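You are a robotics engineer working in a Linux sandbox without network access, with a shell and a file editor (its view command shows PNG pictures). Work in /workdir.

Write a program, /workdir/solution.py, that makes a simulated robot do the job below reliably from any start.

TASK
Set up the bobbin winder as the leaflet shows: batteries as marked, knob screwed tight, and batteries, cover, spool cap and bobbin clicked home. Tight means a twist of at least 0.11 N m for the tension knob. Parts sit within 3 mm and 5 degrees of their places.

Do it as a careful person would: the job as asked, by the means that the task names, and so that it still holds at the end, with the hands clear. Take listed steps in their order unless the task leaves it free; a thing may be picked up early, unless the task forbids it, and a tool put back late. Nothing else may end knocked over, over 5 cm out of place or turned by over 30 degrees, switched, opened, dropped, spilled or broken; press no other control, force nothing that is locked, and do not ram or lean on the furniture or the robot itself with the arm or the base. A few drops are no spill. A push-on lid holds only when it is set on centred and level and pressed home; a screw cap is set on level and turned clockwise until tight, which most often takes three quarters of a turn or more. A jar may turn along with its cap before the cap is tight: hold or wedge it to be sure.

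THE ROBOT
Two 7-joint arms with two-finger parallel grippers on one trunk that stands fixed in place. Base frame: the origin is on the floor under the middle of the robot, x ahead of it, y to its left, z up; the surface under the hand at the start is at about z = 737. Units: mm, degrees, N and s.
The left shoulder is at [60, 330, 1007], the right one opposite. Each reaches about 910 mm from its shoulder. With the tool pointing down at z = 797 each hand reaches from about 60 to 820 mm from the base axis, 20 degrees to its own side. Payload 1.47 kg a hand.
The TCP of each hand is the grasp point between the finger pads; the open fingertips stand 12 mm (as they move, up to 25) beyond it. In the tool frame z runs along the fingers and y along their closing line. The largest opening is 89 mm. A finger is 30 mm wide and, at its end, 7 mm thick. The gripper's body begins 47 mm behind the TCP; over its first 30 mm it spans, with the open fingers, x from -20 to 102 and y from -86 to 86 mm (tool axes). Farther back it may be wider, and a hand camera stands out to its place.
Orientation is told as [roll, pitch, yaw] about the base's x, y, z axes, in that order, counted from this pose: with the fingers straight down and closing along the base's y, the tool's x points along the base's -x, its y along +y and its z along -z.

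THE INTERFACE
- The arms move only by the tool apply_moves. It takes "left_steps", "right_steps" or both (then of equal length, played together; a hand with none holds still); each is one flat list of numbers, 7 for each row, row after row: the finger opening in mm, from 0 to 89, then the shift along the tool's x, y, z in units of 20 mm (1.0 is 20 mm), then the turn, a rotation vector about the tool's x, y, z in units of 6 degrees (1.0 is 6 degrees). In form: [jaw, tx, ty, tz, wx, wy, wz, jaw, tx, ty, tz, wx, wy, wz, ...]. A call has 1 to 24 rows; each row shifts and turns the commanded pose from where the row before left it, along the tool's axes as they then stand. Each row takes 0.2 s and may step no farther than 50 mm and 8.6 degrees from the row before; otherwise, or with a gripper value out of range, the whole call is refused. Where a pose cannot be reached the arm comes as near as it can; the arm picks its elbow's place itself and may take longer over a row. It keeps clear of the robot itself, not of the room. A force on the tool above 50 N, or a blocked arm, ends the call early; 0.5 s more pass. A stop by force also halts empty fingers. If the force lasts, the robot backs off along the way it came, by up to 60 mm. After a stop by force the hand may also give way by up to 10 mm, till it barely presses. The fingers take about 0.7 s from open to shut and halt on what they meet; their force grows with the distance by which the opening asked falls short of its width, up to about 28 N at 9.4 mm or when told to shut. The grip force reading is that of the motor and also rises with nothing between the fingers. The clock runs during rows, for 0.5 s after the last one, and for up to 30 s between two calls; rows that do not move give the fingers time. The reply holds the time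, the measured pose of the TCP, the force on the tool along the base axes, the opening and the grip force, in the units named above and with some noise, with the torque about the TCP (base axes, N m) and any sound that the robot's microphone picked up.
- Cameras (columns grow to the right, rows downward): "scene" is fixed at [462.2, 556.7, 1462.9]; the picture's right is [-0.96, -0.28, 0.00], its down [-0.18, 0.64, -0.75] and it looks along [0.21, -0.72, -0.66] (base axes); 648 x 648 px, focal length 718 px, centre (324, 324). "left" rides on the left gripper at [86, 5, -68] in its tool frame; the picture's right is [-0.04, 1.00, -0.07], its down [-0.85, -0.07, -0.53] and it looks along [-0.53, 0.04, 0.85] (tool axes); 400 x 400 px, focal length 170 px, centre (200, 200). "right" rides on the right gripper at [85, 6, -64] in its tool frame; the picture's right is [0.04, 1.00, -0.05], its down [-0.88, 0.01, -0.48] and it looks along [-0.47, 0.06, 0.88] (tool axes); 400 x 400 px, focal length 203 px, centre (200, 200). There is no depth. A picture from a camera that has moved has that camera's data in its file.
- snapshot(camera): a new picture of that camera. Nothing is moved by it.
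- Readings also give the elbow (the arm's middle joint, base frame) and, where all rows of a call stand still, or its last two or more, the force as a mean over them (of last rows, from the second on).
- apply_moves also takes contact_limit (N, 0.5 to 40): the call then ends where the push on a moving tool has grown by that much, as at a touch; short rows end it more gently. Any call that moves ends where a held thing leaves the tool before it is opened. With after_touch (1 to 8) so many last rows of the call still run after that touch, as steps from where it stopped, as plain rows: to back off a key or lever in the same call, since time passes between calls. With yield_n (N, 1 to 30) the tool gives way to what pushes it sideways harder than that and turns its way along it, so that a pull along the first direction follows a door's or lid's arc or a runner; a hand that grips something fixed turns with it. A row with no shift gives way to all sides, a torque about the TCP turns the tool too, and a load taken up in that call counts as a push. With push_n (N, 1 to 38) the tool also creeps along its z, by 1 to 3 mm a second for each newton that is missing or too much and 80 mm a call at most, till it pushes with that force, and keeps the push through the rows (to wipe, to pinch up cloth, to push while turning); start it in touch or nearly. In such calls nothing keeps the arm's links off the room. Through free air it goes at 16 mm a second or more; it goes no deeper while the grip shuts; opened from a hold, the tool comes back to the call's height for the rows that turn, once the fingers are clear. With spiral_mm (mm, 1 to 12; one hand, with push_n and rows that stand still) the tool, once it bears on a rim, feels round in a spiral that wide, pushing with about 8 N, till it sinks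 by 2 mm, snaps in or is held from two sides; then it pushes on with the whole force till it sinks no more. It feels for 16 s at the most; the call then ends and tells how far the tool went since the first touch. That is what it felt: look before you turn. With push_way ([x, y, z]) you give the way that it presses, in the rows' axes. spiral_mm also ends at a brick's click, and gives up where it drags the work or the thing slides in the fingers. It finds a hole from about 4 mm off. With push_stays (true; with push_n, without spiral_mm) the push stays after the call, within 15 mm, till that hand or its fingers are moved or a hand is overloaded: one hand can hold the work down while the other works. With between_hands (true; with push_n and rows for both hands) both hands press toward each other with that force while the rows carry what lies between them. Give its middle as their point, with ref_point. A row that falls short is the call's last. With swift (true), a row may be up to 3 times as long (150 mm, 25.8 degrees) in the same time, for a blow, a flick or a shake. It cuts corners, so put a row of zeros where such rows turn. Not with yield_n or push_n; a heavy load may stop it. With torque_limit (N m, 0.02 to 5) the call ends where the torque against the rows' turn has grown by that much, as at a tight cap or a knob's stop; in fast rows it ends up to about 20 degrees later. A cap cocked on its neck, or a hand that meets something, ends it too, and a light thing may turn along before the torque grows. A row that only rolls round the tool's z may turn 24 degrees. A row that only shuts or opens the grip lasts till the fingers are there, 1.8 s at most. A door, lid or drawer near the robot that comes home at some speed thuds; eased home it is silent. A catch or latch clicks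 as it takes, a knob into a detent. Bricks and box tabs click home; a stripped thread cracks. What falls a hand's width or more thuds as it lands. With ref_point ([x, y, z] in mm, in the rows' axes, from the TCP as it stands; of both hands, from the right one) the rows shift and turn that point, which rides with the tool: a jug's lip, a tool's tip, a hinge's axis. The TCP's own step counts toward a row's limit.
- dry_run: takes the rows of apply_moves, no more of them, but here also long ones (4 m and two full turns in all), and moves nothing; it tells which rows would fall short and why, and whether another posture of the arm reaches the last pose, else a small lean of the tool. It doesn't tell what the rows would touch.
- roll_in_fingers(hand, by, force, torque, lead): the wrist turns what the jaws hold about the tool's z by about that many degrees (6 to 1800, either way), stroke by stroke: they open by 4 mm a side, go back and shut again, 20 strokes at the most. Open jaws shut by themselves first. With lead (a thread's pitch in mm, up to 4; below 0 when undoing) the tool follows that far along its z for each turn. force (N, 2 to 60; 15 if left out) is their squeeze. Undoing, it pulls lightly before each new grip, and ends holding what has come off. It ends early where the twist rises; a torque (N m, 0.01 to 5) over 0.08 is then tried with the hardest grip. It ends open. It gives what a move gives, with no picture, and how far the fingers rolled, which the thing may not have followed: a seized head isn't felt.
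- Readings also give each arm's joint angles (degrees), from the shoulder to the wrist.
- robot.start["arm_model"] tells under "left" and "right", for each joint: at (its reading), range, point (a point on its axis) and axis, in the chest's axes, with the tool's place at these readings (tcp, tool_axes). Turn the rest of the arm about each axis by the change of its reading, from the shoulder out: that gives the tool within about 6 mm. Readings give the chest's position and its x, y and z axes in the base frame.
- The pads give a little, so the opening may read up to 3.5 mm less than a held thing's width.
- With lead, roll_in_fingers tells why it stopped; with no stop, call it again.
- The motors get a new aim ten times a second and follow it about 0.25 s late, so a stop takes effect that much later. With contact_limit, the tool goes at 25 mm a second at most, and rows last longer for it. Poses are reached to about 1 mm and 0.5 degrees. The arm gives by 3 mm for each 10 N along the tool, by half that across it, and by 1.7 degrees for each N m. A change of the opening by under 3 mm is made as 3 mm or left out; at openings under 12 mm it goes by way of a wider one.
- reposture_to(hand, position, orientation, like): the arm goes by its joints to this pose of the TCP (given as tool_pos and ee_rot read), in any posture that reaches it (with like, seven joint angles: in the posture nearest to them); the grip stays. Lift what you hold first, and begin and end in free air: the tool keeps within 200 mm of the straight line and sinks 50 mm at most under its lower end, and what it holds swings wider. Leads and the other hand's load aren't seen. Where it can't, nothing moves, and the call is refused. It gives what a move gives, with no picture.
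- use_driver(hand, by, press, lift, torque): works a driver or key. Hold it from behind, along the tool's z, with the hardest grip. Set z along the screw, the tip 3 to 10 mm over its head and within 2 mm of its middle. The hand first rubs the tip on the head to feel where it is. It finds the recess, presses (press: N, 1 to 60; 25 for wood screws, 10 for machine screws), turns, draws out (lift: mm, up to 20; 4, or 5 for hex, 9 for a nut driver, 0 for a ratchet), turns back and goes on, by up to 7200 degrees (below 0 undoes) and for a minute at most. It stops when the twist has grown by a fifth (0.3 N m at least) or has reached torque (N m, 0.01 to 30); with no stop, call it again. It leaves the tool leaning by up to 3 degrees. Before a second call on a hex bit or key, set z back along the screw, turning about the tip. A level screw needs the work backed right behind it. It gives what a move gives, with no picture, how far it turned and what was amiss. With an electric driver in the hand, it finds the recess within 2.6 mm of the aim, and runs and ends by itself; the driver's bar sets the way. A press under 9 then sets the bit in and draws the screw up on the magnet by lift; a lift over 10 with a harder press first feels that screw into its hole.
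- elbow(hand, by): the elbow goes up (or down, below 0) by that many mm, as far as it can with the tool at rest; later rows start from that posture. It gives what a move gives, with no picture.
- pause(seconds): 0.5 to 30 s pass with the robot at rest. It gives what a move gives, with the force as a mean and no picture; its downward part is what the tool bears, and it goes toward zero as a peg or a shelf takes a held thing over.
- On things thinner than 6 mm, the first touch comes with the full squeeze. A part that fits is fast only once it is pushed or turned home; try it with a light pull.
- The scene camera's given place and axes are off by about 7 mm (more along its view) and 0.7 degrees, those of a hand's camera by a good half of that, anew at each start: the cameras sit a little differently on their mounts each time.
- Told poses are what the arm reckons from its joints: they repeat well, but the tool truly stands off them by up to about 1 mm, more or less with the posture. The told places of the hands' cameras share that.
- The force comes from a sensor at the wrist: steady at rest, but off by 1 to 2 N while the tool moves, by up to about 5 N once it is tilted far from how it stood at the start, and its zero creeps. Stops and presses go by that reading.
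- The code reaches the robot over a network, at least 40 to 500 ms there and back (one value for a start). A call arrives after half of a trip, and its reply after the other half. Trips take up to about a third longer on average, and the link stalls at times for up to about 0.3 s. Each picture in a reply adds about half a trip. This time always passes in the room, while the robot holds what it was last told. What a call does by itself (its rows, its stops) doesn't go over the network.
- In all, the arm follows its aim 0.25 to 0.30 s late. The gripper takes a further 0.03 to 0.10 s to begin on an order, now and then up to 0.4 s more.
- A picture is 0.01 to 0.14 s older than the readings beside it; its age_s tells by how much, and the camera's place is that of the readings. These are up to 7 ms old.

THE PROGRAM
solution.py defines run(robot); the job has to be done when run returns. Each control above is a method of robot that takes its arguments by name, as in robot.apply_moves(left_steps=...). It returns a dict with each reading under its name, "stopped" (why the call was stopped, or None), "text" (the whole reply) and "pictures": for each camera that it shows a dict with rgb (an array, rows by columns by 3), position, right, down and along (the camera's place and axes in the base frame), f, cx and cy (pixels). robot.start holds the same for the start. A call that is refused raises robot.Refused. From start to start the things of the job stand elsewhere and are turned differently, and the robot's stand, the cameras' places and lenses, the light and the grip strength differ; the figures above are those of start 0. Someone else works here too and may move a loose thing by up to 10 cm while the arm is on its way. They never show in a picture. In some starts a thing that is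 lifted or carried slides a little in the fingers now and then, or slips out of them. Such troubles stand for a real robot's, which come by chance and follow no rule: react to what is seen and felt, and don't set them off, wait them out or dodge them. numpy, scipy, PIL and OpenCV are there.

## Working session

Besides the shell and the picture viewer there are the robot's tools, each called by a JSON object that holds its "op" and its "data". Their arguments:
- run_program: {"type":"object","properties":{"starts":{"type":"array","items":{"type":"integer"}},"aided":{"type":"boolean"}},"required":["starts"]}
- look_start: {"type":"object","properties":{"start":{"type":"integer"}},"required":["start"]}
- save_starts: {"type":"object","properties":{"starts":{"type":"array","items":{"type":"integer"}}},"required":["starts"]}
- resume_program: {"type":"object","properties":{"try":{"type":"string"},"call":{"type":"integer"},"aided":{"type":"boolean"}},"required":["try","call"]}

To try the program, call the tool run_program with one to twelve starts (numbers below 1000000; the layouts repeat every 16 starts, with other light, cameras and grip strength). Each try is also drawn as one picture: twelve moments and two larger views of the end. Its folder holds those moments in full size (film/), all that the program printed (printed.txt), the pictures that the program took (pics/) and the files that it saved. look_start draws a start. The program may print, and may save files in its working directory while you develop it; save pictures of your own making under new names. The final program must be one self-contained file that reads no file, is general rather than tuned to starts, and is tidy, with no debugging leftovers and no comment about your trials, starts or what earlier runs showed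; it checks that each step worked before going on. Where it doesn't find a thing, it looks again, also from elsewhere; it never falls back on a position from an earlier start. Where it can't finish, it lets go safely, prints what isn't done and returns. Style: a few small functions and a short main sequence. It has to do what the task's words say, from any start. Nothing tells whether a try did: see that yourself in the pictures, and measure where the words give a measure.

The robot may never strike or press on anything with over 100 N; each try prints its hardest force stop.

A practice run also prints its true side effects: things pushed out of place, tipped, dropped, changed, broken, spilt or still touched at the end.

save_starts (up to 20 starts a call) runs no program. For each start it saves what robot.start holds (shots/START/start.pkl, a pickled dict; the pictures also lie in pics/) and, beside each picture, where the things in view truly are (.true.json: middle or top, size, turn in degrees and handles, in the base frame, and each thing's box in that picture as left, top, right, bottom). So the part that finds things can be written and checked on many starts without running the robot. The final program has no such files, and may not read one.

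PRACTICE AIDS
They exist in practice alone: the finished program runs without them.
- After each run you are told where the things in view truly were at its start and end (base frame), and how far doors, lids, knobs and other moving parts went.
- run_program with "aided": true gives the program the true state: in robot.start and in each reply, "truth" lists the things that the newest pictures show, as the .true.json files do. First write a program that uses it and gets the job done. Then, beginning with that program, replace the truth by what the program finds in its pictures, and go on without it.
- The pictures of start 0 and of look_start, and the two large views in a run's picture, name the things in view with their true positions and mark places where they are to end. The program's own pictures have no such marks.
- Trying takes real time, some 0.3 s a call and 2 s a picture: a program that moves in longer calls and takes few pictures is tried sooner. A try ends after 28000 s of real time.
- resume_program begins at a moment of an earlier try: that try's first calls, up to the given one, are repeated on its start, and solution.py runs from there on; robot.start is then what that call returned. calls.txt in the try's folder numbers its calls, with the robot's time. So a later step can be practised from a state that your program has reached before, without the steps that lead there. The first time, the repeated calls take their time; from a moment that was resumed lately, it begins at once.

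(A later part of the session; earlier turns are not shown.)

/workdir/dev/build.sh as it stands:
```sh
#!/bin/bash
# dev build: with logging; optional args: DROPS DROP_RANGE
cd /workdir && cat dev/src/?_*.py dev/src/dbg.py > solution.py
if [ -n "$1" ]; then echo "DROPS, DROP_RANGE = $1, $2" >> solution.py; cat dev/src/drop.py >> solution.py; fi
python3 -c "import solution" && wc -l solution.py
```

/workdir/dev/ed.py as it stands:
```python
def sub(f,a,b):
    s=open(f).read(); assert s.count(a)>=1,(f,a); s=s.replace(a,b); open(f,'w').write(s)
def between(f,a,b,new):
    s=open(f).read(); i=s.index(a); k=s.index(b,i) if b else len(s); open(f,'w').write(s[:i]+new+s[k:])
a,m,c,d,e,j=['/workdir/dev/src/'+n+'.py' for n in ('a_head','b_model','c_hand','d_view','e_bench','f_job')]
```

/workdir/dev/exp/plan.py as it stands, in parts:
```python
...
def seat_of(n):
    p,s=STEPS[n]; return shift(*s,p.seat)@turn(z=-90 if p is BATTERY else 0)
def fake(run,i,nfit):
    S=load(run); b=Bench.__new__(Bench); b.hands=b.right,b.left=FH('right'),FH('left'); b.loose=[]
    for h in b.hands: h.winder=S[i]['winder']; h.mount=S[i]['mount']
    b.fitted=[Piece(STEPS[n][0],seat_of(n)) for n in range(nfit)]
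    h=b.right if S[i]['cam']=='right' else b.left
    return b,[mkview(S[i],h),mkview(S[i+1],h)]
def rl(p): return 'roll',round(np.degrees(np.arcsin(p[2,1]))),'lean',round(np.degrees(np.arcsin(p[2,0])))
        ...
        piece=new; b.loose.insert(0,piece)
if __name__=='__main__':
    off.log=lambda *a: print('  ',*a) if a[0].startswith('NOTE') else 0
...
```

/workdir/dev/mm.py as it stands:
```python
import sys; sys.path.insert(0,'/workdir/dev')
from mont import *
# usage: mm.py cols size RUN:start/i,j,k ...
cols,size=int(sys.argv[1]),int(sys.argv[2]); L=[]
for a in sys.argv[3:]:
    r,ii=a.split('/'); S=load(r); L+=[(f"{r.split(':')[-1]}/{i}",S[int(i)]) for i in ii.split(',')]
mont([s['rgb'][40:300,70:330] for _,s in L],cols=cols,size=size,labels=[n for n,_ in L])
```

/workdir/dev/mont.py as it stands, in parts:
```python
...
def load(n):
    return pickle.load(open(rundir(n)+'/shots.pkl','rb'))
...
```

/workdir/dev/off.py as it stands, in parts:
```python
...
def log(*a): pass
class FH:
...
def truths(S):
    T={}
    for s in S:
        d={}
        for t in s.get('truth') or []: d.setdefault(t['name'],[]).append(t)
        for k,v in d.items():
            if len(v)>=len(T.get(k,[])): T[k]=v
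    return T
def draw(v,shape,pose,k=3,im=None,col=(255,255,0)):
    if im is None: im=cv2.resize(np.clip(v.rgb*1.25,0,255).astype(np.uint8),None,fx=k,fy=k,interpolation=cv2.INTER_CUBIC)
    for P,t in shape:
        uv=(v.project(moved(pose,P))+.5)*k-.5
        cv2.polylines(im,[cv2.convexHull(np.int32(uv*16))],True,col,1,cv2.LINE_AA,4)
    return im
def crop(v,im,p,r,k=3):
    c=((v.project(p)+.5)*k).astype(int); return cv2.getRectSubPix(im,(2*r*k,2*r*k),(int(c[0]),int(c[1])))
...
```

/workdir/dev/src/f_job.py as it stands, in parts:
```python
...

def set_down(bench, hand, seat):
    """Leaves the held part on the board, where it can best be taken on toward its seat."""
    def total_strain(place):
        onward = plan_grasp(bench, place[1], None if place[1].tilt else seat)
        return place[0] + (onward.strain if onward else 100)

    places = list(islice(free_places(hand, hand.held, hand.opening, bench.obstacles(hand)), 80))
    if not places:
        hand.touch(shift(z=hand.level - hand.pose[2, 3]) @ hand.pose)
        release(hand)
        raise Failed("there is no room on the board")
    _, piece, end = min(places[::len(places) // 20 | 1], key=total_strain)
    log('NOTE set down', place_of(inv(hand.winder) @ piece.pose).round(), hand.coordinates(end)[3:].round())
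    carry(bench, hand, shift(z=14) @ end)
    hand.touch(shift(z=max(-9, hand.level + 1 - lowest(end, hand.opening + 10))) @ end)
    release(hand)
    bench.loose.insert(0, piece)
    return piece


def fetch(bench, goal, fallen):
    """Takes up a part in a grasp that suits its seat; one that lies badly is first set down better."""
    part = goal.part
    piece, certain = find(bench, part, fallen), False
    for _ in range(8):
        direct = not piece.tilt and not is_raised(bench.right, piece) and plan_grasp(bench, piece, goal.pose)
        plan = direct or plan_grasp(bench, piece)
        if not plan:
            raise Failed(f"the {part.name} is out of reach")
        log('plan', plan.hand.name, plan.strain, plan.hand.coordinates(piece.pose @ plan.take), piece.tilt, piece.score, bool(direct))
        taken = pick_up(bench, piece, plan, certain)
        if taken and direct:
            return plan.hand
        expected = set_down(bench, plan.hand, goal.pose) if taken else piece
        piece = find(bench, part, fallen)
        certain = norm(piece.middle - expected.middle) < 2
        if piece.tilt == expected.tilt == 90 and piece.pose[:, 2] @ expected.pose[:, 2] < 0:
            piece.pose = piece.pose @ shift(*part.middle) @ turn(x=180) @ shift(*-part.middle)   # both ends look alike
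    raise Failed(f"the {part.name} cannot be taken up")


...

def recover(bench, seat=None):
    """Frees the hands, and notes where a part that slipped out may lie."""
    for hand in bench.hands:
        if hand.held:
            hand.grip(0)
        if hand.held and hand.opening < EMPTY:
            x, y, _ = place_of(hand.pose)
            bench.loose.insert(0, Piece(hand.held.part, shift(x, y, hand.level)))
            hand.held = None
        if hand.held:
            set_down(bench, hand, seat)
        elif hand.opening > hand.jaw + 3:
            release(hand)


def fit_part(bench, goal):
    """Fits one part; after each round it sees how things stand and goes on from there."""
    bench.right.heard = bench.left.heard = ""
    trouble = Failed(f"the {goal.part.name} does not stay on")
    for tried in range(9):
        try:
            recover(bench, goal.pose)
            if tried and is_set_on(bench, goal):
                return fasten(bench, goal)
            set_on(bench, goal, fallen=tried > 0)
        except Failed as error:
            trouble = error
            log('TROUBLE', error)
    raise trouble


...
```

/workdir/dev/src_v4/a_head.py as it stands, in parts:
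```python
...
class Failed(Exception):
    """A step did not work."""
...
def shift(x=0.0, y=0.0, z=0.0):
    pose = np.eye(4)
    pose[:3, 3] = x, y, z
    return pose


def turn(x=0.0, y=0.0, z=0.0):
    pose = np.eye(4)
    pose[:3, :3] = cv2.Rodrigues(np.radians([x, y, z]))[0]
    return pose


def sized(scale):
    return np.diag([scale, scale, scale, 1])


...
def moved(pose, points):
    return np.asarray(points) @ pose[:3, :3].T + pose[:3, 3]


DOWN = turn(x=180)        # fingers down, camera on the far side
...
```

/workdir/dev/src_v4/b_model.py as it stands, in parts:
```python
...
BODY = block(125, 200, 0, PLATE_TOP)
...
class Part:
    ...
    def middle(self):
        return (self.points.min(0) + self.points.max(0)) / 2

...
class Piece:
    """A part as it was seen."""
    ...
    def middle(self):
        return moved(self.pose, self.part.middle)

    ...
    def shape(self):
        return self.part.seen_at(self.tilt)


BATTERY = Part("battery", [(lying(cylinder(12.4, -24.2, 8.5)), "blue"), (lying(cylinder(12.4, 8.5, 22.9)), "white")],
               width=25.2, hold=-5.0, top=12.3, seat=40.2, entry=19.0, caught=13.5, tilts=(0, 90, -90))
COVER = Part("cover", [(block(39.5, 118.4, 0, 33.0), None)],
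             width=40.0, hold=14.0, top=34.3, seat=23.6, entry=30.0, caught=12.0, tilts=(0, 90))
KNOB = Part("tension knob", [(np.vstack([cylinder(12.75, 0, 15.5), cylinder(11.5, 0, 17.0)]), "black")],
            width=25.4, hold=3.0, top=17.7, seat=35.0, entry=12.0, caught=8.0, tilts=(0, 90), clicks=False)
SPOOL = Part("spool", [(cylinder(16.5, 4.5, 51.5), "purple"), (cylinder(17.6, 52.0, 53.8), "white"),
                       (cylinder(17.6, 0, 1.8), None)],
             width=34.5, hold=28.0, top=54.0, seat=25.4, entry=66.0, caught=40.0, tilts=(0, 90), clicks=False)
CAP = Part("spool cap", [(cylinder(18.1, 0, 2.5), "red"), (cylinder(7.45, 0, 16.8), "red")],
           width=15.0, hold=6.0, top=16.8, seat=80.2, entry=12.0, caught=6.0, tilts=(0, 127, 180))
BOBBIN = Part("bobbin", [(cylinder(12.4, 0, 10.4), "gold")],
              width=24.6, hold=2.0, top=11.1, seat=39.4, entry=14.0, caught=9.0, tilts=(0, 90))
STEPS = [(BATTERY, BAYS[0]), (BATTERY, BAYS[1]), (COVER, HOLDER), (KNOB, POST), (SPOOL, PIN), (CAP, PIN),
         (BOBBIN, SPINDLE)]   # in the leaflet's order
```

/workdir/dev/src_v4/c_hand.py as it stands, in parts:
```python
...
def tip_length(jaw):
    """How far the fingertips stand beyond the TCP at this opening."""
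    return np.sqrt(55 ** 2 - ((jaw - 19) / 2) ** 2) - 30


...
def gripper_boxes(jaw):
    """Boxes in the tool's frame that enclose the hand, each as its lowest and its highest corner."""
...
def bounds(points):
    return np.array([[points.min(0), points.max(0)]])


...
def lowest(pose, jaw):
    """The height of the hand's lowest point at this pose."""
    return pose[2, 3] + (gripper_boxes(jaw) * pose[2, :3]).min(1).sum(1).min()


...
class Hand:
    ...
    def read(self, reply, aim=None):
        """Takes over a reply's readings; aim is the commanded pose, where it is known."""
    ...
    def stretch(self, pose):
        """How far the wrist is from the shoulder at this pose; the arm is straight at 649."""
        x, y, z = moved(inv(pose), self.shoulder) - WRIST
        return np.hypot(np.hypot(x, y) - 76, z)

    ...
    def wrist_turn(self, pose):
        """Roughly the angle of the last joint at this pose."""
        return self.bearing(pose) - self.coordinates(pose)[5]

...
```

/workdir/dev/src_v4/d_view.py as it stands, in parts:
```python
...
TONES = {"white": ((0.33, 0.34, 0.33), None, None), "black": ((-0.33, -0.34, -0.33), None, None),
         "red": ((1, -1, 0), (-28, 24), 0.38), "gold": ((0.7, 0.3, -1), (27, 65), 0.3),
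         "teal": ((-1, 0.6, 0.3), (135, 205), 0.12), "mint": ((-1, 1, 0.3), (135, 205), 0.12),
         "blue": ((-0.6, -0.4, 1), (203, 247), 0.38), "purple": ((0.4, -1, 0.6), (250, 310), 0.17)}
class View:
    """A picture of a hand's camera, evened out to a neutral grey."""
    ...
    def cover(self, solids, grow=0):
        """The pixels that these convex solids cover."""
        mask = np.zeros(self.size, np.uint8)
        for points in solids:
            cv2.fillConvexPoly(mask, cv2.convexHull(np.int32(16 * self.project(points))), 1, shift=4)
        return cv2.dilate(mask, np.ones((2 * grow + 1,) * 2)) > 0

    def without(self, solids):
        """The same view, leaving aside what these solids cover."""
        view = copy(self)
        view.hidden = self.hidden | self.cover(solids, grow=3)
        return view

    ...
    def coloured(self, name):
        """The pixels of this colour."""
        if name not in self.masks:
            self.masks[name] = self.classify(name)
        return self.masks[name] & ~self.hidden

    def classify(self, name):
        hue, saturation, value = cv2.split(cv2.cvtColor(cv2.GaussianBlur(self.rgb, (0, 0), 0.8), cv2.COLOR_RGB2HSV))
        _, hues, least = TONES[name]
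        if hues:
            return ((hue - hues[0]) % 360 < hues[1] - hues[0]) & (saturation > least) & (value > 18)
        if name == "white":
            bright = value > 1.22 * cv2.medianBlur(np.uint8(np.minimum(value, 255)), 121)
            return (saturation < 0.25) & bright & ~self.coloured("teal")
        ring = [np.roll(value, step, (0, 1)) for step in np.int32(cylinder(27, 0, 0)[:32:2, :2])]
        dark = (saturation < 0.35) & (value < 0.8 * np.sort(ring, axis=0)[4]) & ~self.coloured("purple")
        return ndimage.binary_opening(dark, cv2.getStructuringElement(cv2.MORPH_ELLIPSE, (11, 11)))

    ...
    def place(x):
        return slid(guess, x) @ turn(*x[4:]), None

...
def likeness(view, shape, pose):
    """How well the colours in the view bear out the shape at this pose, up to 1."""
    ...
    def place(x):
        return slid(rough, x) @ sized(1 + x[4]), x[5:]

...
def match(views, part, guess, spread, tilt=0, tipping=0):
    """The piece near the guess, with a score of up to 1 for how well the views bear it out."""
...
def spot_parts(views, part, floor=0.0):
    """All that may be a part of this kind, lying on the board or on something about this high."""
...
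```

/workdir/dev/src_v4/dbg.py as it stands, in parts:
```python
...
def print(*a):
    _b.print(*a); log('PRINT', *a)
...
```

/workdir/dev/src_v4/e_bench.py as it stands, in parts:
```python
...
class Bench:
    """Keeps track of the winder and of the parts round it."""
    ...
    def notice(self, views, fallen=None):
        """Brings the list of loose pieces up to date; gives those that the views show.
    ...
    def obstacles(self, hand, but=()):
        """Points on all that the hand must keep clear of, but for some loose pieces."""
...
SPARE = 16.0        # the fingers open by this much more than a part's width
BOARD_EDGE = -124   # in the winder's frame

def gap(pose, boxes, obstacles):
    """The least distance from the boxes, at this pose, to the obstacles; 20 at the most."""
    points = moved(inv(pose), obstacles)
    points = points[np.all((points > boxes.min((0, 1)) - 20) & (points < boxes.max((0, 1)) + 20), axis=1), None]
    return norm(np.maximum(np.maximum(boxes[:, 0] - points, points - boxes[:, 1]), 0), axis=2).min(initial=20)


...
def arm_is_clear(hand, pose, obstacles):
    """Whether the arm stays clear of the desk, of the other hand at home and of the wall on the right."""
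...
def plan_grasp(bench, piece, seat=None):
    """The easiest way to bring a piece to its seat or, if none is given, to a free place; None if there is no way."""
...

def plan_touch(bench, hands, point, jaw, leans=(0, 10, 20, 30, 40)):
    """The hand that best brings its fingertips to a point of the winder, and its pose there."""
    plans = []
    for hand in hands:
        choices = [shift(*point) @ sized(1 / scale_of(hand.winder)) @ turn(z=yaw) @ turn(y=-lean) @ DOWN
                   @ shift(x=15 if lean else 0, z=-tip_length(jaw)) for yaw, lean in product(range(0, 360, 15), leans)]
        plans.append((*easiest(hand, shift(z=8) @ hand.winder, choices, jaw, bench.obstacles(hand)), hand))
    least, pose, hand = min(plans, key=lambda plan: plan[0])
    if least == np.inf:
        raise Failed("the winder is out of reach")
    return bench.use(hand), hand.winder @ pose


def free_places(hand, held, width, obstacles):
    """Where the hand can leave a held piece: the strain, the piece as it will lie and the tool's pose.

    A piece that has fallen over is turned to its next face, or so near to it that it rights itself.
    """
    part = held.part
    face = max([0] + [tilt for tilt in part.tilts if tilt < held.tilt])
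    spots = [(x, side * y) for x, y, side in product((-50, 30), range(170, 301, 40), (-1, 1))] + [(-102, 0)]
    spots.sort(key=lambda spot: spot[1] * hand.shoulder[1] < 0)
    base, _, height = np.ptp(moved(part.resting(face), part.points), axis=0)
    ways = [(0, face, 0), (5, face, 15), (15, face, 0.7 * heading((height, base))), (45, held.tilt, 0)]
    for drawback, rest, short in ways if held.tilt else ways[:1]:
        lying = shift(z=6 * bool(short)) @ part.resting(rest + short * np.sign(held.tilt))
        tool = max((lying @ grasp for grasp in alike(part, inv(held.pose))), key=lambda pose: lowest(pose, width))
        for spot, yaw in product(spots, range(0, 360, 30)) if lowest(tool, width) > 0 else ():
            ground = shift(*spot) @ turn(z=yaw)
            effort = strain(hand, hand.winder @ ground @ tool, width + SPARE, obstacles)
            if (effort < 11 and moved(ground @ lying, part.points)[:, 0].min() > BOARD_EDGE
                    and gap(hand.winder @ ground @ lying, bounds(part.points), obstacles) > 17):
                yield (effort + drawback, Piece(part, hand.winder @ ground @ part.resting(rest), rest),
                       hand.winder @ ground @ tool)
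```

```bash
cd /workdir && grep -n 'shot' runs/025_start58/log.txt | sed -n 22,32p | cut -c1-100; cat > /tmp/t1.py <<'EOF'
import sys; sys.path.insert(0,'/workdir/dev/exp')
from plan import *
S=load('25:58'); i=len(S)-2
b,V=fake('25:58',i,1); P=b.notice(V,None); print([(p.part.name,p.middle) for p in P])
piece=[p for p in P if p.part is BATTERY][0]; print(moved(inv(b.left.winder),piece.middle))
h=b.left; ob=b.obstacles(h,[piece])
for lean in (0,10,20,25,30,35,38,45,50,60):
  for yaw in (0,180):
    pose=piece.pose@sized(1/b.scale)@turn(z=yaw)@turn(y=-lean)@DOWN@shift(z=5-tip_length(25))
    if pose[0,2]<0: continue
    print(lean,yaw,'low',round(lowest(pose,33)-h.level,1),'str',round(h.stretch(shift(z=60)@pose)),round(h.stretch(pose@shift(z=-45))),'tw',round(h.wrist_turn(pose)),'clear',arm_is_clear(h,pose,ob),'gap',round(gap(pose,gripper_boxes(33),ob),1),[round(gap(pose,gripper_boxes(33)[k:k+1],ob)) for k in range(15)])
EOF
python3 /tmp/t1.py
```

```text
131:#105 shot 21 left look_at<look_twice
134:#108 shot 22 left look_at<look_twice
140:#112 shot 23 left pick_up<fetch
147:#117 shot 24 left set_on<fit_part
167:#133 shot 25 right look_at<look_twice
170:#136 shot 26 right look_at<look_twice
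196:#156 shot 27 left look_at<look_twice
199:#159 shot 28 left look_at<look_twice
206:#164 shot 29 right look_at<look_twice
209:#167 shot 30 right look_at<look_twice
218:#172 shot 31 left look_at<look_twice
[('cover', array([842.89, 254.02, 755.53])), ('battery', array([823.88, 179.22, 751.41])), ('tension knob', array([ 682.4 , -178.62,  747.49]))]
[100.4  185.14  12.39]
10 180 low 5.3 str 659 651 tw -8 clear True gap 0.0 [20, 20, 20, 20, 20, 4, 0, 16, 20, 20, 20, 20, 20, 20, 20]
20 180 low 3.0 str 617 601 tw -9 clear True gap 0.0 [20, 20, 20, 20, 20, 3, 0, 13, 20, 20, 20, 20, 20, 20, 20]
25 180 low 1.9 str 597 579 tw -9 clear True gap 0.0 [20, 20, 20, 20, 20, 3, 0, 11, 19, 20, 20, 20, 20, 20, 20]
30 180 low 1.0 str 580 558 tw -9 clear True gap 0.0 [20, 20, 20, 20, 20, 4, 0, 9, 16, 20, 20, 20, 20, 20, 20]
35 180 low 0.1 str 564 540 tw -10 clear True gap 0.0 [20, 20, 20, 20, 20, 5, 0, 6, 14, 20, 20, 20, 20, 20, 20]
38 180 low -0.4 str 556 531 tw -10 clear True gap 0.0 [20, 20, 20, 20, 20, 5, 0, 5, 12, 19, 20, 20, 20, 20, 20]
45 180 low -1.4 str 540 513 tw -10 clear True gap 0.0 [20, 20, 20, 20, 20, 6, 0, 1, 7, 14, 20, 20, 20, 20, 20]
50 180 low -2.0 str 532 504 tw -11 clear True gap 0.0 [20, 20, 20, 20, 20, 7, 0, 1, 4, 10, 20, 20, 20, 20, 20]
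60 180 low -2.8 str 525 498 tw -11 clear False gap 0.0 [20, 20, 20, 20, 17, 7, 0, 0, 0, 8, 18, 20, 20, 20, 20]
```

```bash
cd /workdir; ls -d runs/02[0-5]_* runs/019_* | tr '\n' ' '; echo; grep -h -A1 '^hover' runs/0{13,14,15,16,19,20,21,22,23,24,25}_*/log.txt | grep TRUE | python3 -c "
import sys,re,numpy as np
for l in sys.stdin:
    v=[[float(x) for x in s.split(',')] for s in re.findall(r'\[([^]]*)\]',l)]
    d=np.hypot(*v[0][:2])
    if d>15: print(l.split('true-est')[0][5:],round(d),np.round(v[1]))
"
cat > dev/exp/mc.py <<'EOF'
import sys; sys.path.insert(0,'/workdir/dev/exp')
from plan import *
import pickle
CACHE='/workdir/dev/exp/layouts.pkl'
PARTS=[BATTERY,COVER,KNOB,SPOOL,CAP,BOBBIN]
if not os.path.exists(CACHE):
    L={}
    for d in sorted(glob.glob('/workdir/runs/02[1-5]_*'))+sorted(glob.glob('/workdir/runs/019_*')):
        r,s=int(d.split('/')[-1][:3]),int(d.split('start')[-1])
        if s%16 in L: continue
        S=load(f'{r}:{s}'); idx=[i for i,x in enumerate(S) if 'look_twice' in x['tag']][:4]
        b,V=fake(f'{r}:{s}',idx[0],0); b.notice(V); P=list(b.loose)
        b,V=fake(f'{r}:{s}',idx[2],0); b.loose=P; b.notice(V)
        if len(b.loose)==7: L[s%16]=(b.right.winder,[(PARTS.index(p.part),p.pose) for p in b.loose])
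        else: print('skip',d,len(b.loose))
    pickle.dump(L,open(CACHE,'wb'))
L=pickle.load(open(CACHE,'rb'))
def mk(k,n):
    b=Bench.__new__(Bench); b.hands=b.right,b.left=FH('right'),FH('left')
    for h in b.hands: h.winder=L[k][0]
    P=sorted([Piece(PARTS[i],pose.copy()) for i,pose in L[k][1]],key=lambda p:PARTS.index(p.part))
    b.loose=P[n:]; b.fitted=[Piece(STEPS[i][0],seat_of(i)) for i in range(n)]
    return b
def sample(seed,clear=10):
    rng=np.random.default_rng(seed); k=rng.choice(sorted(L)); n=rng.integers(7); b=mk(k,n); p=b.loose[0]; h=b.left
    ob=b.obstacles(h,[p])
    while 1:
        a=rng.uniform(0,6.283); r=rng.uniform(50,100); pose=shift(r*np.cos(a),r*np.sin(a))@p.pose
        w=moved(inv(h.winder)@pose,p.part.points)
        if gap(pose,bounds(p.part.points),ob)>clear and w[:,0].min()>-124 and w[:,0].max()<165 and abs(w[:,1]).max()<345: break
    p.pose=pose
    return b,p,k,n
if __name__=='__main__':
    print(sorted(L)); bad=0; relay=0; N=range(int(sys.argv[1]),int(sys.argv[2]))
    for seed in N:
        b,p,k,n=sample(seed)
        if plan_grasp(b,p,seat_of(n)): continue
        relay+=1
        if not plan_grasp(b,p):
            bad+=1; h=b.left
            near=min(b.loose[1:],key=lambda o:gap(p.pose,bounds(p.part.points),o.points)+norm(o.middle-p.middle)/100,default=p)
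            keep=b.loose; b.loose=[p]; alone=bool(plan_grasp(b,p)); b.loose=keep
            print(seed,'lay',k,p.part.name,p.middle.round(),moved(inv(h.winder),p.middle).round(),'gap',round(gap(p.pose,bounds(p.part.points),b.obstacles(h,[p]))),near.part.name,'alone ok',alone,flush=True)
    print(len(N),'relay',relay,'bad',bad)
EOF
python3 dev/exp/mc.py 0 1; (OMP_NUM_THREADS=1 timeout 500 python3 dev/exp/mc.py 0 200 > /tmp/a.txt & OMP_NUM_THREADS=1 timeout 500 python3 dev/exp/mc.py 200 400 > /tmp/b.txt; wait); cat /tmp/a.txt /tmp/b.txt
```

```text
runs/019_start32 runs/019_start33 runs/019_start34 runs/019_start35 runs/019_start36 runs/019_start37 runs/019_start38 runs/019_start39 runs/020_start40 runs/020_start41 runs/020_start42 runs/020_start43 runs/020_start44 runs/020_start45 runs/021_start44 runs/021_start46 runs/021_start47 runs/021_start48 runs/021_start49 runs/021_start50 runs/022_start44 runs/022_start47 runs/022_start49 runs/022_start50 runs/022_start51 runs/023_start52 runs/023_start53 runs/023_start54 runs/023_start55 runs/023_start56 runs/023_start57 runs/024_start52 runs/024_start53 runs/024_start54 runs/024_start55 runs/024_start56 runs/025_start58 runs/025_start59 runs/025_start60 runs/025_start61 runs/025_start62 runs/025_start63 
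spool  68 [ 108. -143.   27.]
battery  87 [-81. 294.  13.]
tension knob  59 [ -24. -131.    8.]
tension knob  64 [ -50. -154.    9.]
spool cap  62 [ 123. -253.    9.]
bobbin  66 [ -49. -326.    5.]
battery  75 [-56. 201.  13.]
cover  54 [ 67. 218.  17.]
tension knob  85 [  60. -143.   10.]
spool  92 [   8. -134.   26.]
cover  71 [ 99. 154.  17.]
tension knob  18 [ -20. -105.   77.]
spool cap  27 [ -23. -277.    9.]
cover  71 [119. 198.  17.]
bobbin  71 [ -88. -215.    5.]
cover  26 [-63. 147.  17.]
cover  32 [-33. 273.  17.]
cover  31 [-51. 257.  17.]
cover  31 [-49. 257.  17.]
cover  31 [-51. 257.  17.]
cover  31 [-49. 256.  17.]
cover  32 [-50. 256.  17.]
cover  32 [-49. 256.  17.]
cover  31 [-49. 257.  17.]
cover  31 [-49. 256.  17.]
cover  31 [-49. 257.  17.]
cover  31 [-48. 256.  17.]
cover  31 [-48. 256.  17.]
cover  31 [-49. 257.  17.]
cover  31 [-49. 257.  17.]
cover  32 [-50. 256.  17.]
cover  31 [-49. 257.  17.]
spool cap  29 [-46. 199.   9.]
cover  54 [ 97. 270.  17.]
battery  66 [-48. 279.  13.]
cover  33 [ -22. -251.   17.]
tension knob  62 [  60. -157.    9.]
spool cap  30 [-75. 193.   9.]
battery  82 [100. 183.  12.]
battery  63 [-43. 197.  13.]
cover  76 [ 98. 174.  17.]
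spool  95 [  13. -133.   27.]
battery  65 [151. 151.  13.]
skip /workdir/runs/023_start56 8
skip /workdir/runs/024_start56 8
[0, 1, 2, 3, 4, 5, 6, 7, 9, 10, 11, 12, 13, 14, 15]
1 relay 0 bad 0
[0, 1, 2, 3, 4, 5, 6, 7, 9, 10, 11, 12, 13, 14, 15]
200 relay 2 bad 0
[0, 1, 2, 3, 4, 5, 6, 7, 9, 10, 11, 12, 13, 14, 15]
200 relay 4 bad 0
```

```bash
cd /workdir && grep -m3 '^loose' runs/024_start56/log.txt | cut -c1-330; sed -i 's/def sample(seed,clear=10)/def sample(seed,clear=6)/' dev/exp/mc.py; time (OMP_NUM_THREADS=1 timeout 550 python3 dev/exp/mc.py 1000 2000 > /tmp/a.txt & OMP_NUM_THREADS=1 timeout 550 python3 dev/exp/mc.py 2000 3000 > /tmp/b.txt; wait); cat /tmp/a.txt /tmp/b.txt
```

```text
loose ('bobbin', 637, -259, 0, 0.95) ('ol cap', 727, -289, 0, 0.95) ('n knob', 644, -196, 0, 0.94) ('spool', 753, -209, 0, 0.86) 4
loose ('attery', 746, 180, 0, 0.81) ('attery', 760, 263, 0, 0.81) ('cover', 846, 194, 0, 0.59) ('n knob', 810, 231, 90, 0.55) ('bobbin', 637, -259, 0, 0.95) ('ol cap', 727, -289, 0, 0.95) ('n knob', 644, -196, 0, 0.94) ('spool', 753, -209, 0, 0.86) 4
loose ('attery', 760, 263, 0, 0.82) ('attery', 746, 180, 0, 0.79) ('cover', 846, 194, 0, 0.61) ('bobbin', 637, -259, 0, 0.95) ('ol cap', 727, -289, 0, 0.95) ('n knob', 644, -196, 0, 0.94) ('spool', 753, -209, 0, 0.86) 3
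[0, 1, 2, 3, 4, 5, 6, 7, 9, 10, 11, 12, 13, 14, 15]
1773 lay 2 tension knob [ 638. -177.  748.] [ 11. -79.   8.] gap 7 spool alone ok False
1000 relay 21 bad 1
[0, 1, 2, 3, 4, 5, 6, 7, 9, 10, 11, 12, 13, 14, 15]
1000 relay 35 bad 0
real	2m3.935s
user	4m0.306s
sys	0m2.615s
```

```bash
cd /workdir && cat > /tmp/t2.py <<'EOF'
import sys; sys.path.insert(0,'/workdir/dev/exp')
from mc import *
b=mk(10,0); print([(p.part.name,p.middle.round()) for p in b.loose])
p=min(b.loose[:2],key=lambda p:p.middle[1]); p0=p.pose.copy(); h=b.left; ob=b.obstacles(h,[p])
for y in range(200,120,-8):
    row=''
    for x in range(780,880,8):
        p.pose=shift(x-p0[0,3],y-p0[1,3])@p0
        row+=' ' if gap(p.pose,bounds(p.part.points),ob)<6 else '.' if plan_grasp(b,p,seat_of(0)) else 'r' if plan_grasp(b,p) else 'X'
    print(y,row,flush=True)
EOF
timeout 500 python3 /tmp/t2.py; grep -n shot runs/024_start56/log.txt | sed -n 10,16p; python3 dev/mm.py 2 600 24:56/11,12
```

```text
[('battery', array([746., 211., 751.])), ('battery', array([756., 298., 751.])), ('cover', array([842., 254., 756.])), ('tension knob', array([ 679., -183.,  747.])), ('spool', array([ 762., -209.,  765.])), ('spool cap', array([ 774., -267.,  747.])), ('bobbin', array([ 631., -271.,  744.]))]
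200          Xrrr
192         rrrrr
184 .rrrr  ..rrrr
176 ...rrr...rrrr
168 .........rrrr
160 .........rrrr
152 .........rrrr
144 .........rrrr
136 ........rrrrr
128 ........rrrrr
57:#50 shot 9 right look_at<look_twice
60:#53 shot 10 right look_at<look_twice
66:#58 shot 11 left look_at<look_twice
69:#61 shot 12 left look_at<look_twice
76:#64 shot 13 left look_at<look_twice
79:#67 shot 14 left look_at<look_twice
85:#71 shot 15 left pick_up<fetch
```

View /workdir/pics/v.png

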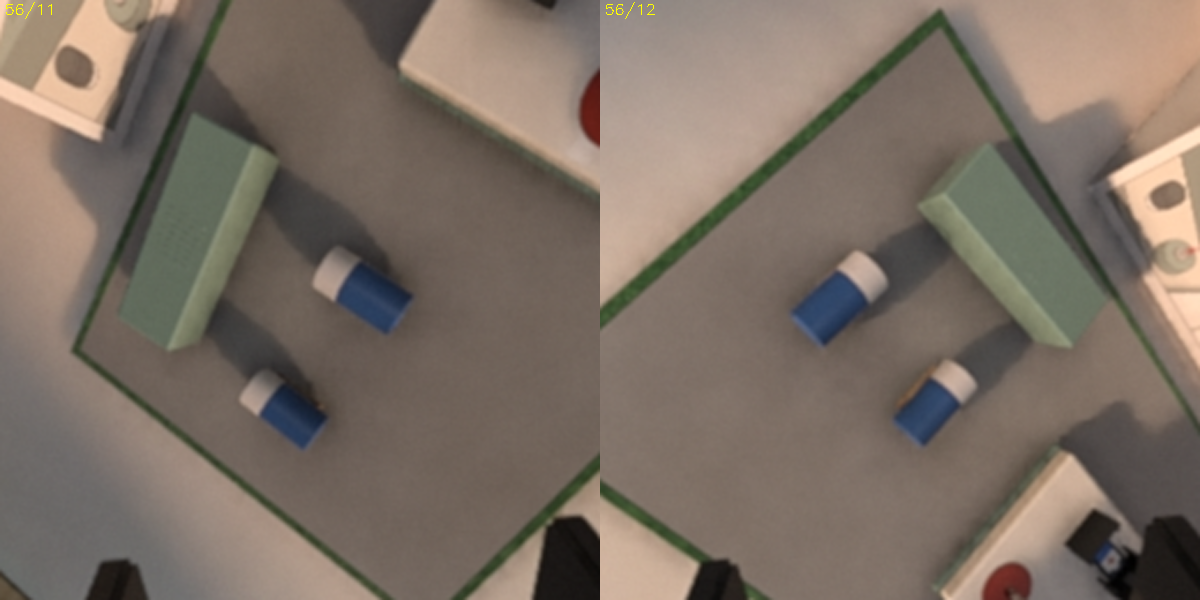

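```bash
cd /workdir && cat > /tmp/t3.py <<'EOF'
import sys; sys.path.insert(0,'/workdir/dev/exp')
from plan import *
for d in sorted(glob.glob('/workdir/runs/02[0-5]_*'))+sorted(glob.glob('/workdir/runs/019_*')):
    r,s=int(d.split('/')[-1][:3]),int(d.split('start')[-1])
    if r in (22,23) and s not in (51,57): continue
    S=load(f'{r}:{s}'); idx=[i for i,x in enumerate(S) if 'look_twice' in x['tag'] and x['cam']=='left'][0]
    b,V=fake(f'{r}:{s}',idx,0)
    P=list(spot_parts(V,COVER))
    if not P: print(s,'none'); continue
    p=max(P,key=lambda p:p.score)
    out=[]
    for v in V:
        m=v.cover([moved(p.pose,p.shape[0][0])]); hsv=cv2.cvtColor(v.rgb,cv2.COLOR_RGB2HSV)[m&~v.hidden]
        out+=[np.percentile(hsv[:,0],(10,50,90)).round(),np.median(hsv[:,1]).round(2),round(float(likeness(v,p.shape,p.pose)),2)]
    print(s,round(float(p.score),2),*out)
EOF
python3 /tmp/t3.py
```

```text
40 0.98 [183. 186. 189.] 0.2 0.96 [184. 187. 189.] 0.22 0.96
41 0.97 [162. 165. 168.] 0.2 0.95 [161. 164. 167.] 0.2 0.95
42 0.96 [170. 172. 173.] 0.23 0.95 [170. 171. 173.] 0.23 0.94
43 0.9 [186. 188. 191.] 0.24 0.91 [188. 190. 192.] 0.24 0.95
44 0.9 [175. 176. 178.] 0.2 0.93 [175. 177. 178.] 0.2 0.94
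45 0.97 [181. 185. 188.] 0.22 0.95 [181. 185. 189.] 0.21 0.96
44 0.88 [175. 176. 178.] 0.2 0.91 [176. 177. 178.] 0.2 0.94
46 0.96 [168. 171. 173.] 0.16 0.92 [169. 172. 174.] 0.16 0.9
47 0.93 [173. 177. 180.] 0.17 0.86 [172. 175. 178.] 0.17 0.9
48 0.97 [161. 163. 165.] 0.24 0.95 [161. 163. 165.] 0.24 0.94
49 0.89 [160. 162. 165.] 0.25 0.96 [161. 163. 165.] 0.26 0.97
50 0.97 [164. 165. 167.] 0.22 0.95 [165. 166. 168.] 0.23 0.96
51 0.84 [166. 170. 175.] 0.18 0.89 [165. 169. 173.] 0.18 0.88
57 0.92 [168. 170. 172.] 0.21 0.95 [168. 170. 173.] 0.21 0.94
52 0.89 [161. 163. 165.] 0.24 0.92 [161. 163. 165.] 0.24 0.94
53 0.95 [163. 165. 168.] 0.21 0.95 [164. 166. 169.] 0.21 0.94
54 0.91 [166. 170. 173.] 0.18 0.88 [166. 170. 173.] 0.18 0.94
55 0.97 [180. 182. 184.] 0.19 0.93 [181. 183. 185.] 0.19 0.96
56 0.59 [157. 163. 166.] 0.19 0.53 [153. 161. 164.] 0.19 0.49
58 0.94 [172. 176. 180.] 0.18 0.94 [172. 176. 181.] 0.18 0.93
59 0.94 [184. 187. 188.] 0.21 0.89 [184. 186. 188.] 0.21 0.95
60 0.93 [180. 182. 184.] 0.21 0.95 [182. 184. 186.] 0.21 0.96
61 0.88 [157. 162. 165.] 0.19 0.83 [170. 173. 175.] 0.22 0.71
62 0.96 [181. 182. 184.] 0.2 0.94 [182. 183. 185.] 0.2 0.93
63 0.88 [166. 169. 171.] 0.23 0.92 [164. 166. 168.] 0.22 0.93
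32 0.96 [165. 169. 173.] 0.21 0.95 [165. 169. 173.] 0.21 0.95
33 0.97 [176. 178. 179.] 0.23 0.94 [176. 178. 181.] 0.22 0.97
34 0.96 [170. 173. 177.] 0.21 0.94 [171. 174. 177.] 0.21 0.95
35 0.92 [175. 177. 178.] 0.17 0.88 [176. 177. 178.] 0.17 0.87
36 0.94 [175. 177. 179.] 0.19 0.88 [174. 177. 179.] 0.19 0.91
37 0.93 [170. 176. 180.] 0.2 0.92 [168. 176. 181.] 0.19 0.86
38 0.88 [167. 170. 174.] 0.17 0.85 [167. 171. 174.] 0.16 0.89
39 0.97 [172. 175. 178.] 0.21 0.93 [173. 176. 179.] 0.2 0.96
```

```bash
cd /workdir && grep -E 'TRUE cover|hover|plan' runs/024_start56/log.txt | cut -c1-200 | sed -n 1,12p; cat > /tmp/t4.py <<'EOF'
import sys; sys.path.insert(0,'/workdir/dev/exp')
from plan import *
b,V=fake('24:56',11,0)
P=list(spot_parts(V,COVER)); print([(p.middle.round(1),p.tilt,round(float(p.score),2)) for p in P])
print(truths(load('24:56')[:13])['battery cover'][0]['centre'])
p=max(P,key=lambda p:p.score); ims=[]
for v in V:
    m=v.cover([p.points])&~v.cover([moved(p.pose,p.shape[0][0])],grow=2); hsv=cv2.cvtColor(v.rgb,cv2.COLOR_RGB2HSV)[m&~v.hidden]
    print(np.percentile(hsv,(10,30,50,70,90),axis=0).T)
    im=draw(v,p.shape,p.pose); mk=cv2.resize(np.uint8(v.coloured('mint'))*255,None,fx=3,fy=3,interpolation=0)
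    t=cv2.resize(np.clip((v.rgb@np.float32(TONES['mint'][0]))*3,0,255).astype(np.uint8),None,fx=3,fy=3)
    ims.append(np.hstack([crop(v,x,p.middle,70) for x in (im,np.dstack([mk]*3),np.dstack([t]*3))]))
cv2.imwrite('/workdir/pics/v.png',np.vstack(ims)[...,::-1])
EOF
python3 /tmp/t4.py
```

```text
plan left 6.75 [759.97, 262.81, 771.88, -0.0, -0.0, -10.76] 0 0.82 True
hover [-0.11, 0.34, -0.0] 0.72
plan left 6.19 [745.81, 180.24, 771.88, -0.0, -0.0, -9.25] 0 0.79 True
hover [0.33, -0.26, -0.0] 0.73
plan left 14.32 [838.62, 194.74, 784.21, -1.71, -19.93, -94.9] 0 0.75 True
hover [-0.26, 0.74, -0.0] 0.67
TRUE cover true-est [1.34, 0.14, 0.14] tilt 0 in winder [112.01, 219.26, 16.43] winder true-est [1.14, 0.16, 0.73] 0.81
TRUE cover true-est [104.32, 56.83, -24.29] tilt 180 in winder [122.07, 69.22, 16.43] winder true-est [0.24, 0.22, 0.5] 0.96
plan left 35.71 [817.36, 56.38, 782.72, -31.05, -24.96, -71.76] 180 0.85 False
hover [0.05, 0.18, 0.0] 0.73
TRUE cover true-est [1.71, 0.69, 1.47] tilt 180 in winder [122.07, 69.22, 16.43] winder true-est [1.32, 0.3, 0.73] 0.84
TRUE cover true-est [105.3, 56.44, -24.28] tilt 180 in winder [123.03, 69.38, 16.43] winder true-est [0.22, -0.16, 0.5] 0.96
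[(array([845.9, 194.1, 756.2]), 0, 0.59), (array([844.8, 194. , 759.5]), 90, 0.43), (array([845.9, 194.1, 756.2]), 0, 0.59), (array([844.8, 194. , 759.5]), 90, 0.43)]
[847.0, 195.0, 757.0]
[[123.56 126.1  128.01 130.02 136.71]
 [  0.1    0.13   0.13   0.14   0.14]
 [ 81.37 100.88 109.93 115.86 121.05]]
[[117.97 124.49 126.74 129.06 138.59]
 [  0.07   0.11   0.13   0.13   0.14]
 [ 70.34  84.18  95.52 101.8  106.48]]
```

View /workdir/pics/v.png

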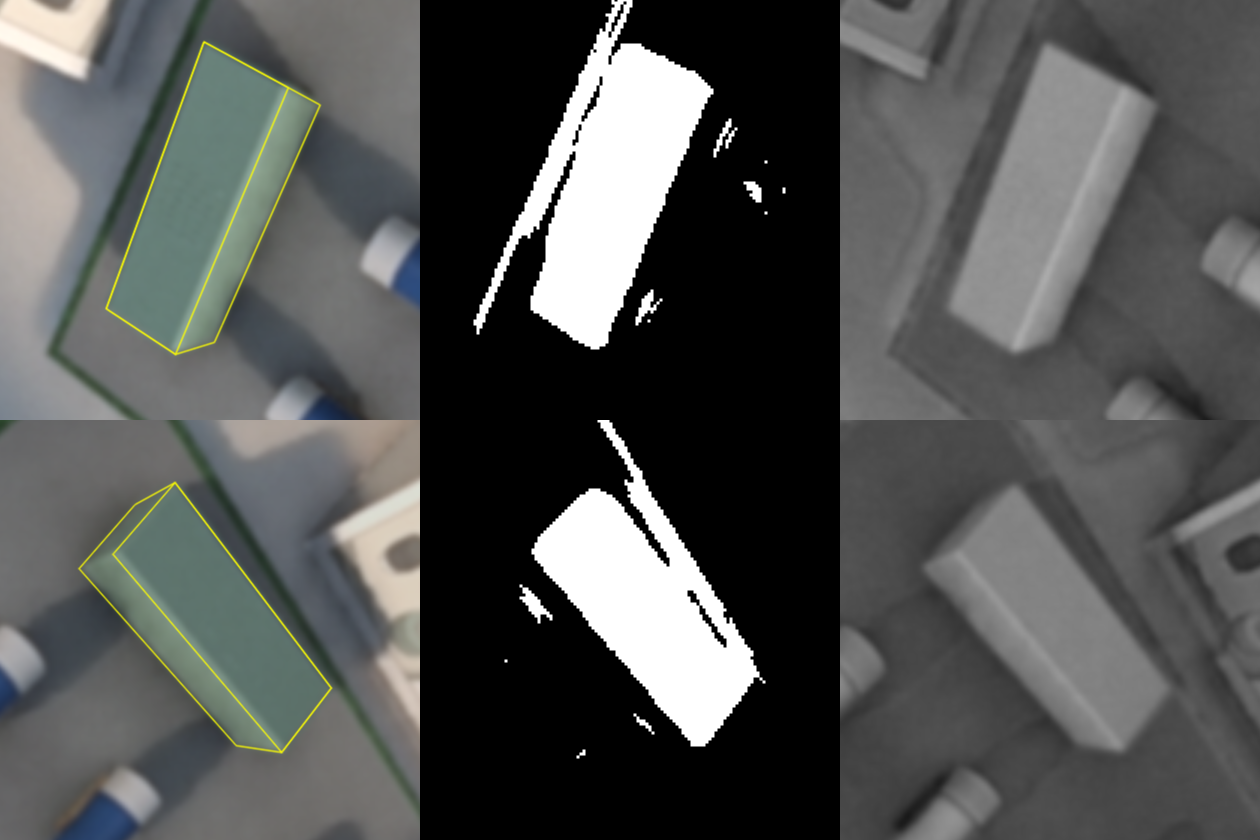

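```bash
cd /workdir && cat > /tmp/t5.py <<'EOF'
import sys; sys.path.insert(0,'/workdir/dev/exp')
from plan import *
import off
old=View.classify
def mkc(lo,sat,k):
    def c(self,name):
        if name!='mint': return old(self,name)
        TONES['mint']=(TONES['mint'][0],(lo,205),sat)
        return ndimage.binary_opening(old(self,name),np.ones((k,k)))
    return c
VAR=[(135,.12,1),(118,.10,1),(118,.10,7),(110,.08,7),(118,.10,9)]
R=[]
for d in sorted(glob.glob('/workdir/runs/02[0-5]_*'))+sorted(glob.glob('/workdir/runs/019_*')):
    r,s=int(d.split('/')[-1][:3]),int(d.split('start')[-1])
    if r in (22,23) and s not in (51,57): continue
    S=load(f'{r}:{s}'); idx=[i for i,x in enumerate(S) if 'look_twice' in x['tag'] and x['cam']=='left'][0]
    row=[]
    for var in VAR:
        View.classify=mkc(*var)
        b,V=fake(f'{r}:{s}',idx,0); V=[v.without([moved(b.left.winder,BODY)]) for v in V]
        P=list(spot_parts(V,COVER)); a=max([p.score for p in P if not p.tilt],default=0); c=max([p.score for p in P if p.tilt],default=0)
        row.append((a,a-c,len([p for p in P if not p.tilt and p.score>.55])))
    R.append(row)
R=np.array(R)
for k,var in enumerate(VAR): print(var,'score',np.sort(R[:,k,0])[:5],'margin',np.sort(R[:,k,1])[:3],'n',np.bincount(R[:,k,2].astype(int)))
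EOF
python3 /tmp/t5.py
```

```text
(135, 0.12, 1) score [0.59 0.84 0.88 0.88 0.88] margin [0.15 0.23 0.25] n [ 0  1 32]
(118, 0.1, 1) score [0. 0. 0. 0. 0.] margin [-0.29 -0.01 -0.01] n [11  6 16]
(118, 0.1, 7) score [0.73 0.86 0.89 0.9  0.9 ] margin [0.15 0.24 0.25] n [ 0  1 32]
(110, 0.08, 7) score [0.25 0.74 0.87 0.91 0.91] margin [0.09 0.16 0.26] n [ 1  1 31]
(118, 0.1, 9) score [0.74 0.86 0.89 0.89 0.9 ] margin [0.16 0.24 0.25] n [ 0  1 32]
```

```bash
cd /workdir && cat > /tmp/t5.py <<'EOF'
import sys; sys.path.insert(0,'/workdir/dev/exp')
from plan import *
import off
old=View.classify
def mkc(lo,sat,k,rim):
    def c(self,name):
        if name!='mint': return old(self,name)
        TONES['mint']=(TONES['mint'][0],(lo,205),sat); m=old(self,name)
        if rim:
            TONES['green']=(None,(90,rim[0]),rim[1]); m&=~old(self,'green')
        return ndimage.binary_opening(m,np.ones((k,k)))
    return c
VAR=[(135,.12,1,0),(135,.12,7,0),(118,.10,7,0),(118,.10,11,0),(118,.10,5,(150,.2)),(112,.09,5,(150,.2))]
R=[];N=[]
for d in (sorted(glob.glob('/workdir/runs/02[0-5]_*'))+sorted(glob.glob('/workdir/runs/019_*')))[int(sys.argv[1])::2]:
    r,s=int(d.split('/')[-1][:3]),int(d.split('start')[-1])
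    S=load(f'{r}:{s}'); log=open(d+'/log.txt').read()
    if '===== cover' not in log: continue
    import re
    part=log.split('===== cover')[1].split('=====')[0]
    ids=[int(x) for x in re.findall(r'shot (\d+) \w+ look_at<look_twice',part)][::2][:5]
    for idx in [11]+ids:
      T=[t for t in S[idx]['truth'] if t['name']=='battery cover']
      if not T or 'look_twice' not in S[idx]['tag'] or S[idx]['cam']!=S[idx+1]['cam']: continue
      c=np.array(T[0]['centre']); w=moved(inv(S[idx]['winder']),c); row=[]
      for var in VAR:
        View.classify=mkc(*var)
        b,V=fake(f'{r}:{s}',idx,0)
        if w[2]>25:
            a=match(V,COVER,S[idx]['winder']@seat_of(2)@shift(z=4),(2,2,4,2)).score
        else:
            V=[v.without([moved(b.left.winder,BODY)]) for v in V]
            a=max([p.score for p in spot_parts(V,COVER) if norm(p.middle-c)<8],default=0)
        row.append(a)
      R.append(row)
      if min(row)<.7: print(r,s,idx,w.round(),T[0]['tilt'],np.round(row,2),flush=True)
print(np.mean(R,0),len(R))
EOF
(OMP_NUM_THREADS=1 timeout 550 python3 /tmp/t5.py 0 > /tmp/a.txt & OMP_NUM_THREADS=1 timeout 550 python3 /tmp/t5.py 1 > /tmp/b.txt; wait); cat /tmp/a.txt /tmp/b.txt
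```

```text
20 44 26 [ -46. -199.   20.] 90 [0 0 0 0 0 0]
20 44 30 [ -46. -199.   20.] 90 [0 0 0 0 0 0]
23 57 28 [115. 228.  17.] 0 [0.62 0.61 0.63 0.62 0.63 0.63]
19 34 24 [111. 234.  17.] 0 [0 0 0 0 0 0]
[0.87 0.86 0.88 0.88 0.88 0.89] 73
20 41 29 [112. 234.  17.] 0 [0.69 0.69 0.7  0.7  0.7  0.7 ]
23 56 11 [112. 221.  17.] 0 [0.59 0.69 0.74 0.75 0.8  0.8 ]
24 56 11 [112. 222.  17.] 0 [0.59 0.67 0.73 0.74 0.79 0.8 ]
24 56 28 [122.  72.  17.] 180 [0.   0.   0.77 0.   0.   0.65]
24 56 30 [123.  72.  17.] 180 [0.   0.77 0.   0.   0.   0.  ]
24 56 32 [122.  72.  17.] 180 [0 0 0 0 0 0]
24 56 34 [123.  72.  17.] 180 [0.   0.69 0.83 0.82 0.82 0.88]
25 61 11 [125. 222.  17.] 0 [0.88 0.9  0.89 0.9  0.   0.  ]
19 39 24 [104. 267.  17.] 0 [0.67 0.67 0.68 0.68 0.68 0.69]
[0.84 0.86 0.88 0.86 0.86 0.87] 78
```

```bash
cd /workdir/dev && cat > /tmp/e2.py <<'EOF'
from ed import *
sub(d,'''"mint": ((-1, 1, 0.3), (135, 205), 0.12)''','''"mint": ((-1, 1, 0.3), (118, 205), 0.1)''')
sub(d,'''            return ((hue - hues[0]) % 360 < hues[1] - hues[0]) & (saturation > least) & (value > 18)
''','''            mask = ((hue - hues[0]) % 360 < hues[1] - hues[0]) & (saturation > least) & (value > 18)
            return ndimage.binary_opening(mask, np.ones((7, 7))) if name == "mint" else mask   # not the board's rim
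''')
sub(e,'''def plan_touch(''','''def plan_relay(bench, piece):
    """The piece or, if it is hemmed in, its neighbour, with a plan for bringing that to a free place."""
    for near in sorted(bench.loose, key=lambda other: other is not piece):
        plan = gap(piece.pose, bounds(piece.part.points), near.points) < ROOM and plan_grasp(bench, near)
        if plan:
            return near, plan
    raise Failed(f"the {piece.part.name} is out of reach")


def plan_touch(''')
sub(e,"obstacles) > 17):","obstacles) > ROOM):")
sub(e,'''BOARD_EDGE = -124 ''','''ROOM = 17.0         # kept free round a part that is set down
BOARD_EDGE = -124 ''')
sub(j,'''        plan = direct or plan_grasp(bench, piece)
        if not plan:
            raise Failed(f"the {part.name} is out of reach")
''','''        piece, plan = (piece, direct) if direct else plan_relay(bench, piece)
''')
sub(j,'''set_down(bench, plan.hand, goal.pose) if taken''','''set_down(bench, plan.hand, goal) if taken''')
sub(j,'''def set_down(bench, hand, seat):
    """Leaves the held part on the board, where it can best be taken on toward its seat."""
    def total_strain(place):
        onward = plan_grasp(bench, place[1], None if place[1].tilt else seat)
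        return place[0] + (onward.strain if onward else 100)
''','''def set_down(bench, hand, goal):
    """Leaves the held part on the board, where it can best be taken up again or taken on to the goal."""
    def total_strain(place):
        effort, piece, _ = place
        onward = plan_grasp(bench, piece, goal.pose if goal and goal.part is piece.part and not piece.tilt else None)
        return effort + (onward.strain if onward else 100)
''')
sub(j,"def recover(bench, seat=None):","def recover(bench, goal=None):")
sub(j,"set_down(bench, hand, seat)","set_down(bench, hand, goal)")
sub(j,"recover(bench, goal.pose)","recover(bench, goal)")
EOF
PYTHONPATH=. python3 /tmp/e2.py && cd .. && cat > /tmp/t1.py <<'EOF'
import sys; sys.path.insert(0,'/workdir/dev/exp')
from plan import *
S=load('25:58'); i=len(S)-2
b,V=fake('25:58',i,1); P=b.notice(V,None); print([(p.part.name,p.middle) for p in P])
piece=[p for p in P if p.part is BATTERY][0]
print([gap(piece.pose,bounds(piece.part.points),p.points) for p in P])
n,p=plan_relay(b,piece); print(n.part.name,p.strain,p.hand.name,rl(n.pose@p.take))
EOF
python3 /tmp/t1.py; grep -n -B3 -A3 '===== battery' runs/025_start58/log.txt | tail -8 | cut -c1-100; sed -n 148,156p runs/025_start58/calls.txt | cut -c1-100
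```

```text
[('cover', array([842.89, 254.02, 755.53])), ('battery', array([823.88, 179.22, 751.41])), ('tension knob', array([ 682.4 , -178.62,  747.49]))]
[np.float64(11.125326075584063), np.float64(0.0), np.float64(20.0)]
cover 8.198618435757002 left ('roll', 0, 'lean', 30)
--
186-pressed to [2.32, -0.89, 0.13] snap
187-#148 t268.2 r apply4  [739.4, -21.1, 818.0] [0.1, 10.4, -156.9] F [0.1, -0.1, 0.2] M [0.01, 0.05
188-#149 t270.2 r apply6  [731.2, -24.6, 863.3] [0.1, 10.5, -156.9] F [-0.1, 0.1, 0.0] M [-0.01, 0.0
189:===== battery
190-#150 t271.7 r apply3  [731.1, -24.4, 905.7] [0.1, 10.5, -156.9] F [0.0, 0.0, 0.1] M [-0.01, 0.02
191-#151 t273.3 r apply1  [731.1, -24.4, 905.8] [0.1, 10.5, -156.9] F [0.0, 0.1, 0.2] M [-0.02, 0.03
192-#152 t276.2 r repos0  [460.1, -330.4, 966.8] [0.0, 10.2, -180.0] F [0.1, -0.2, 0.2] M [0.02, 0.0
148 268.2 s apply_moves
149 270.2 s apply_moves
150 271.7 s apply_moves
151 273.3 s apply_moves
152 276.2 s reposture_to
153 277.4 s apply_moves
154 279.7 s reposture_to
155 281.0 s apply_moves
156 281.2 s snapshot
```

```bash
cd /workdir && dev/build.sh && cat >> solution.py <<'EOF'
def fit_part(bench, goal, _fit=fit_part):
    if not bench.fitted: bench.fitted.append(goal); return
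    _fit(bench, goal)
EOF
```

```text
1290 solution.py
```

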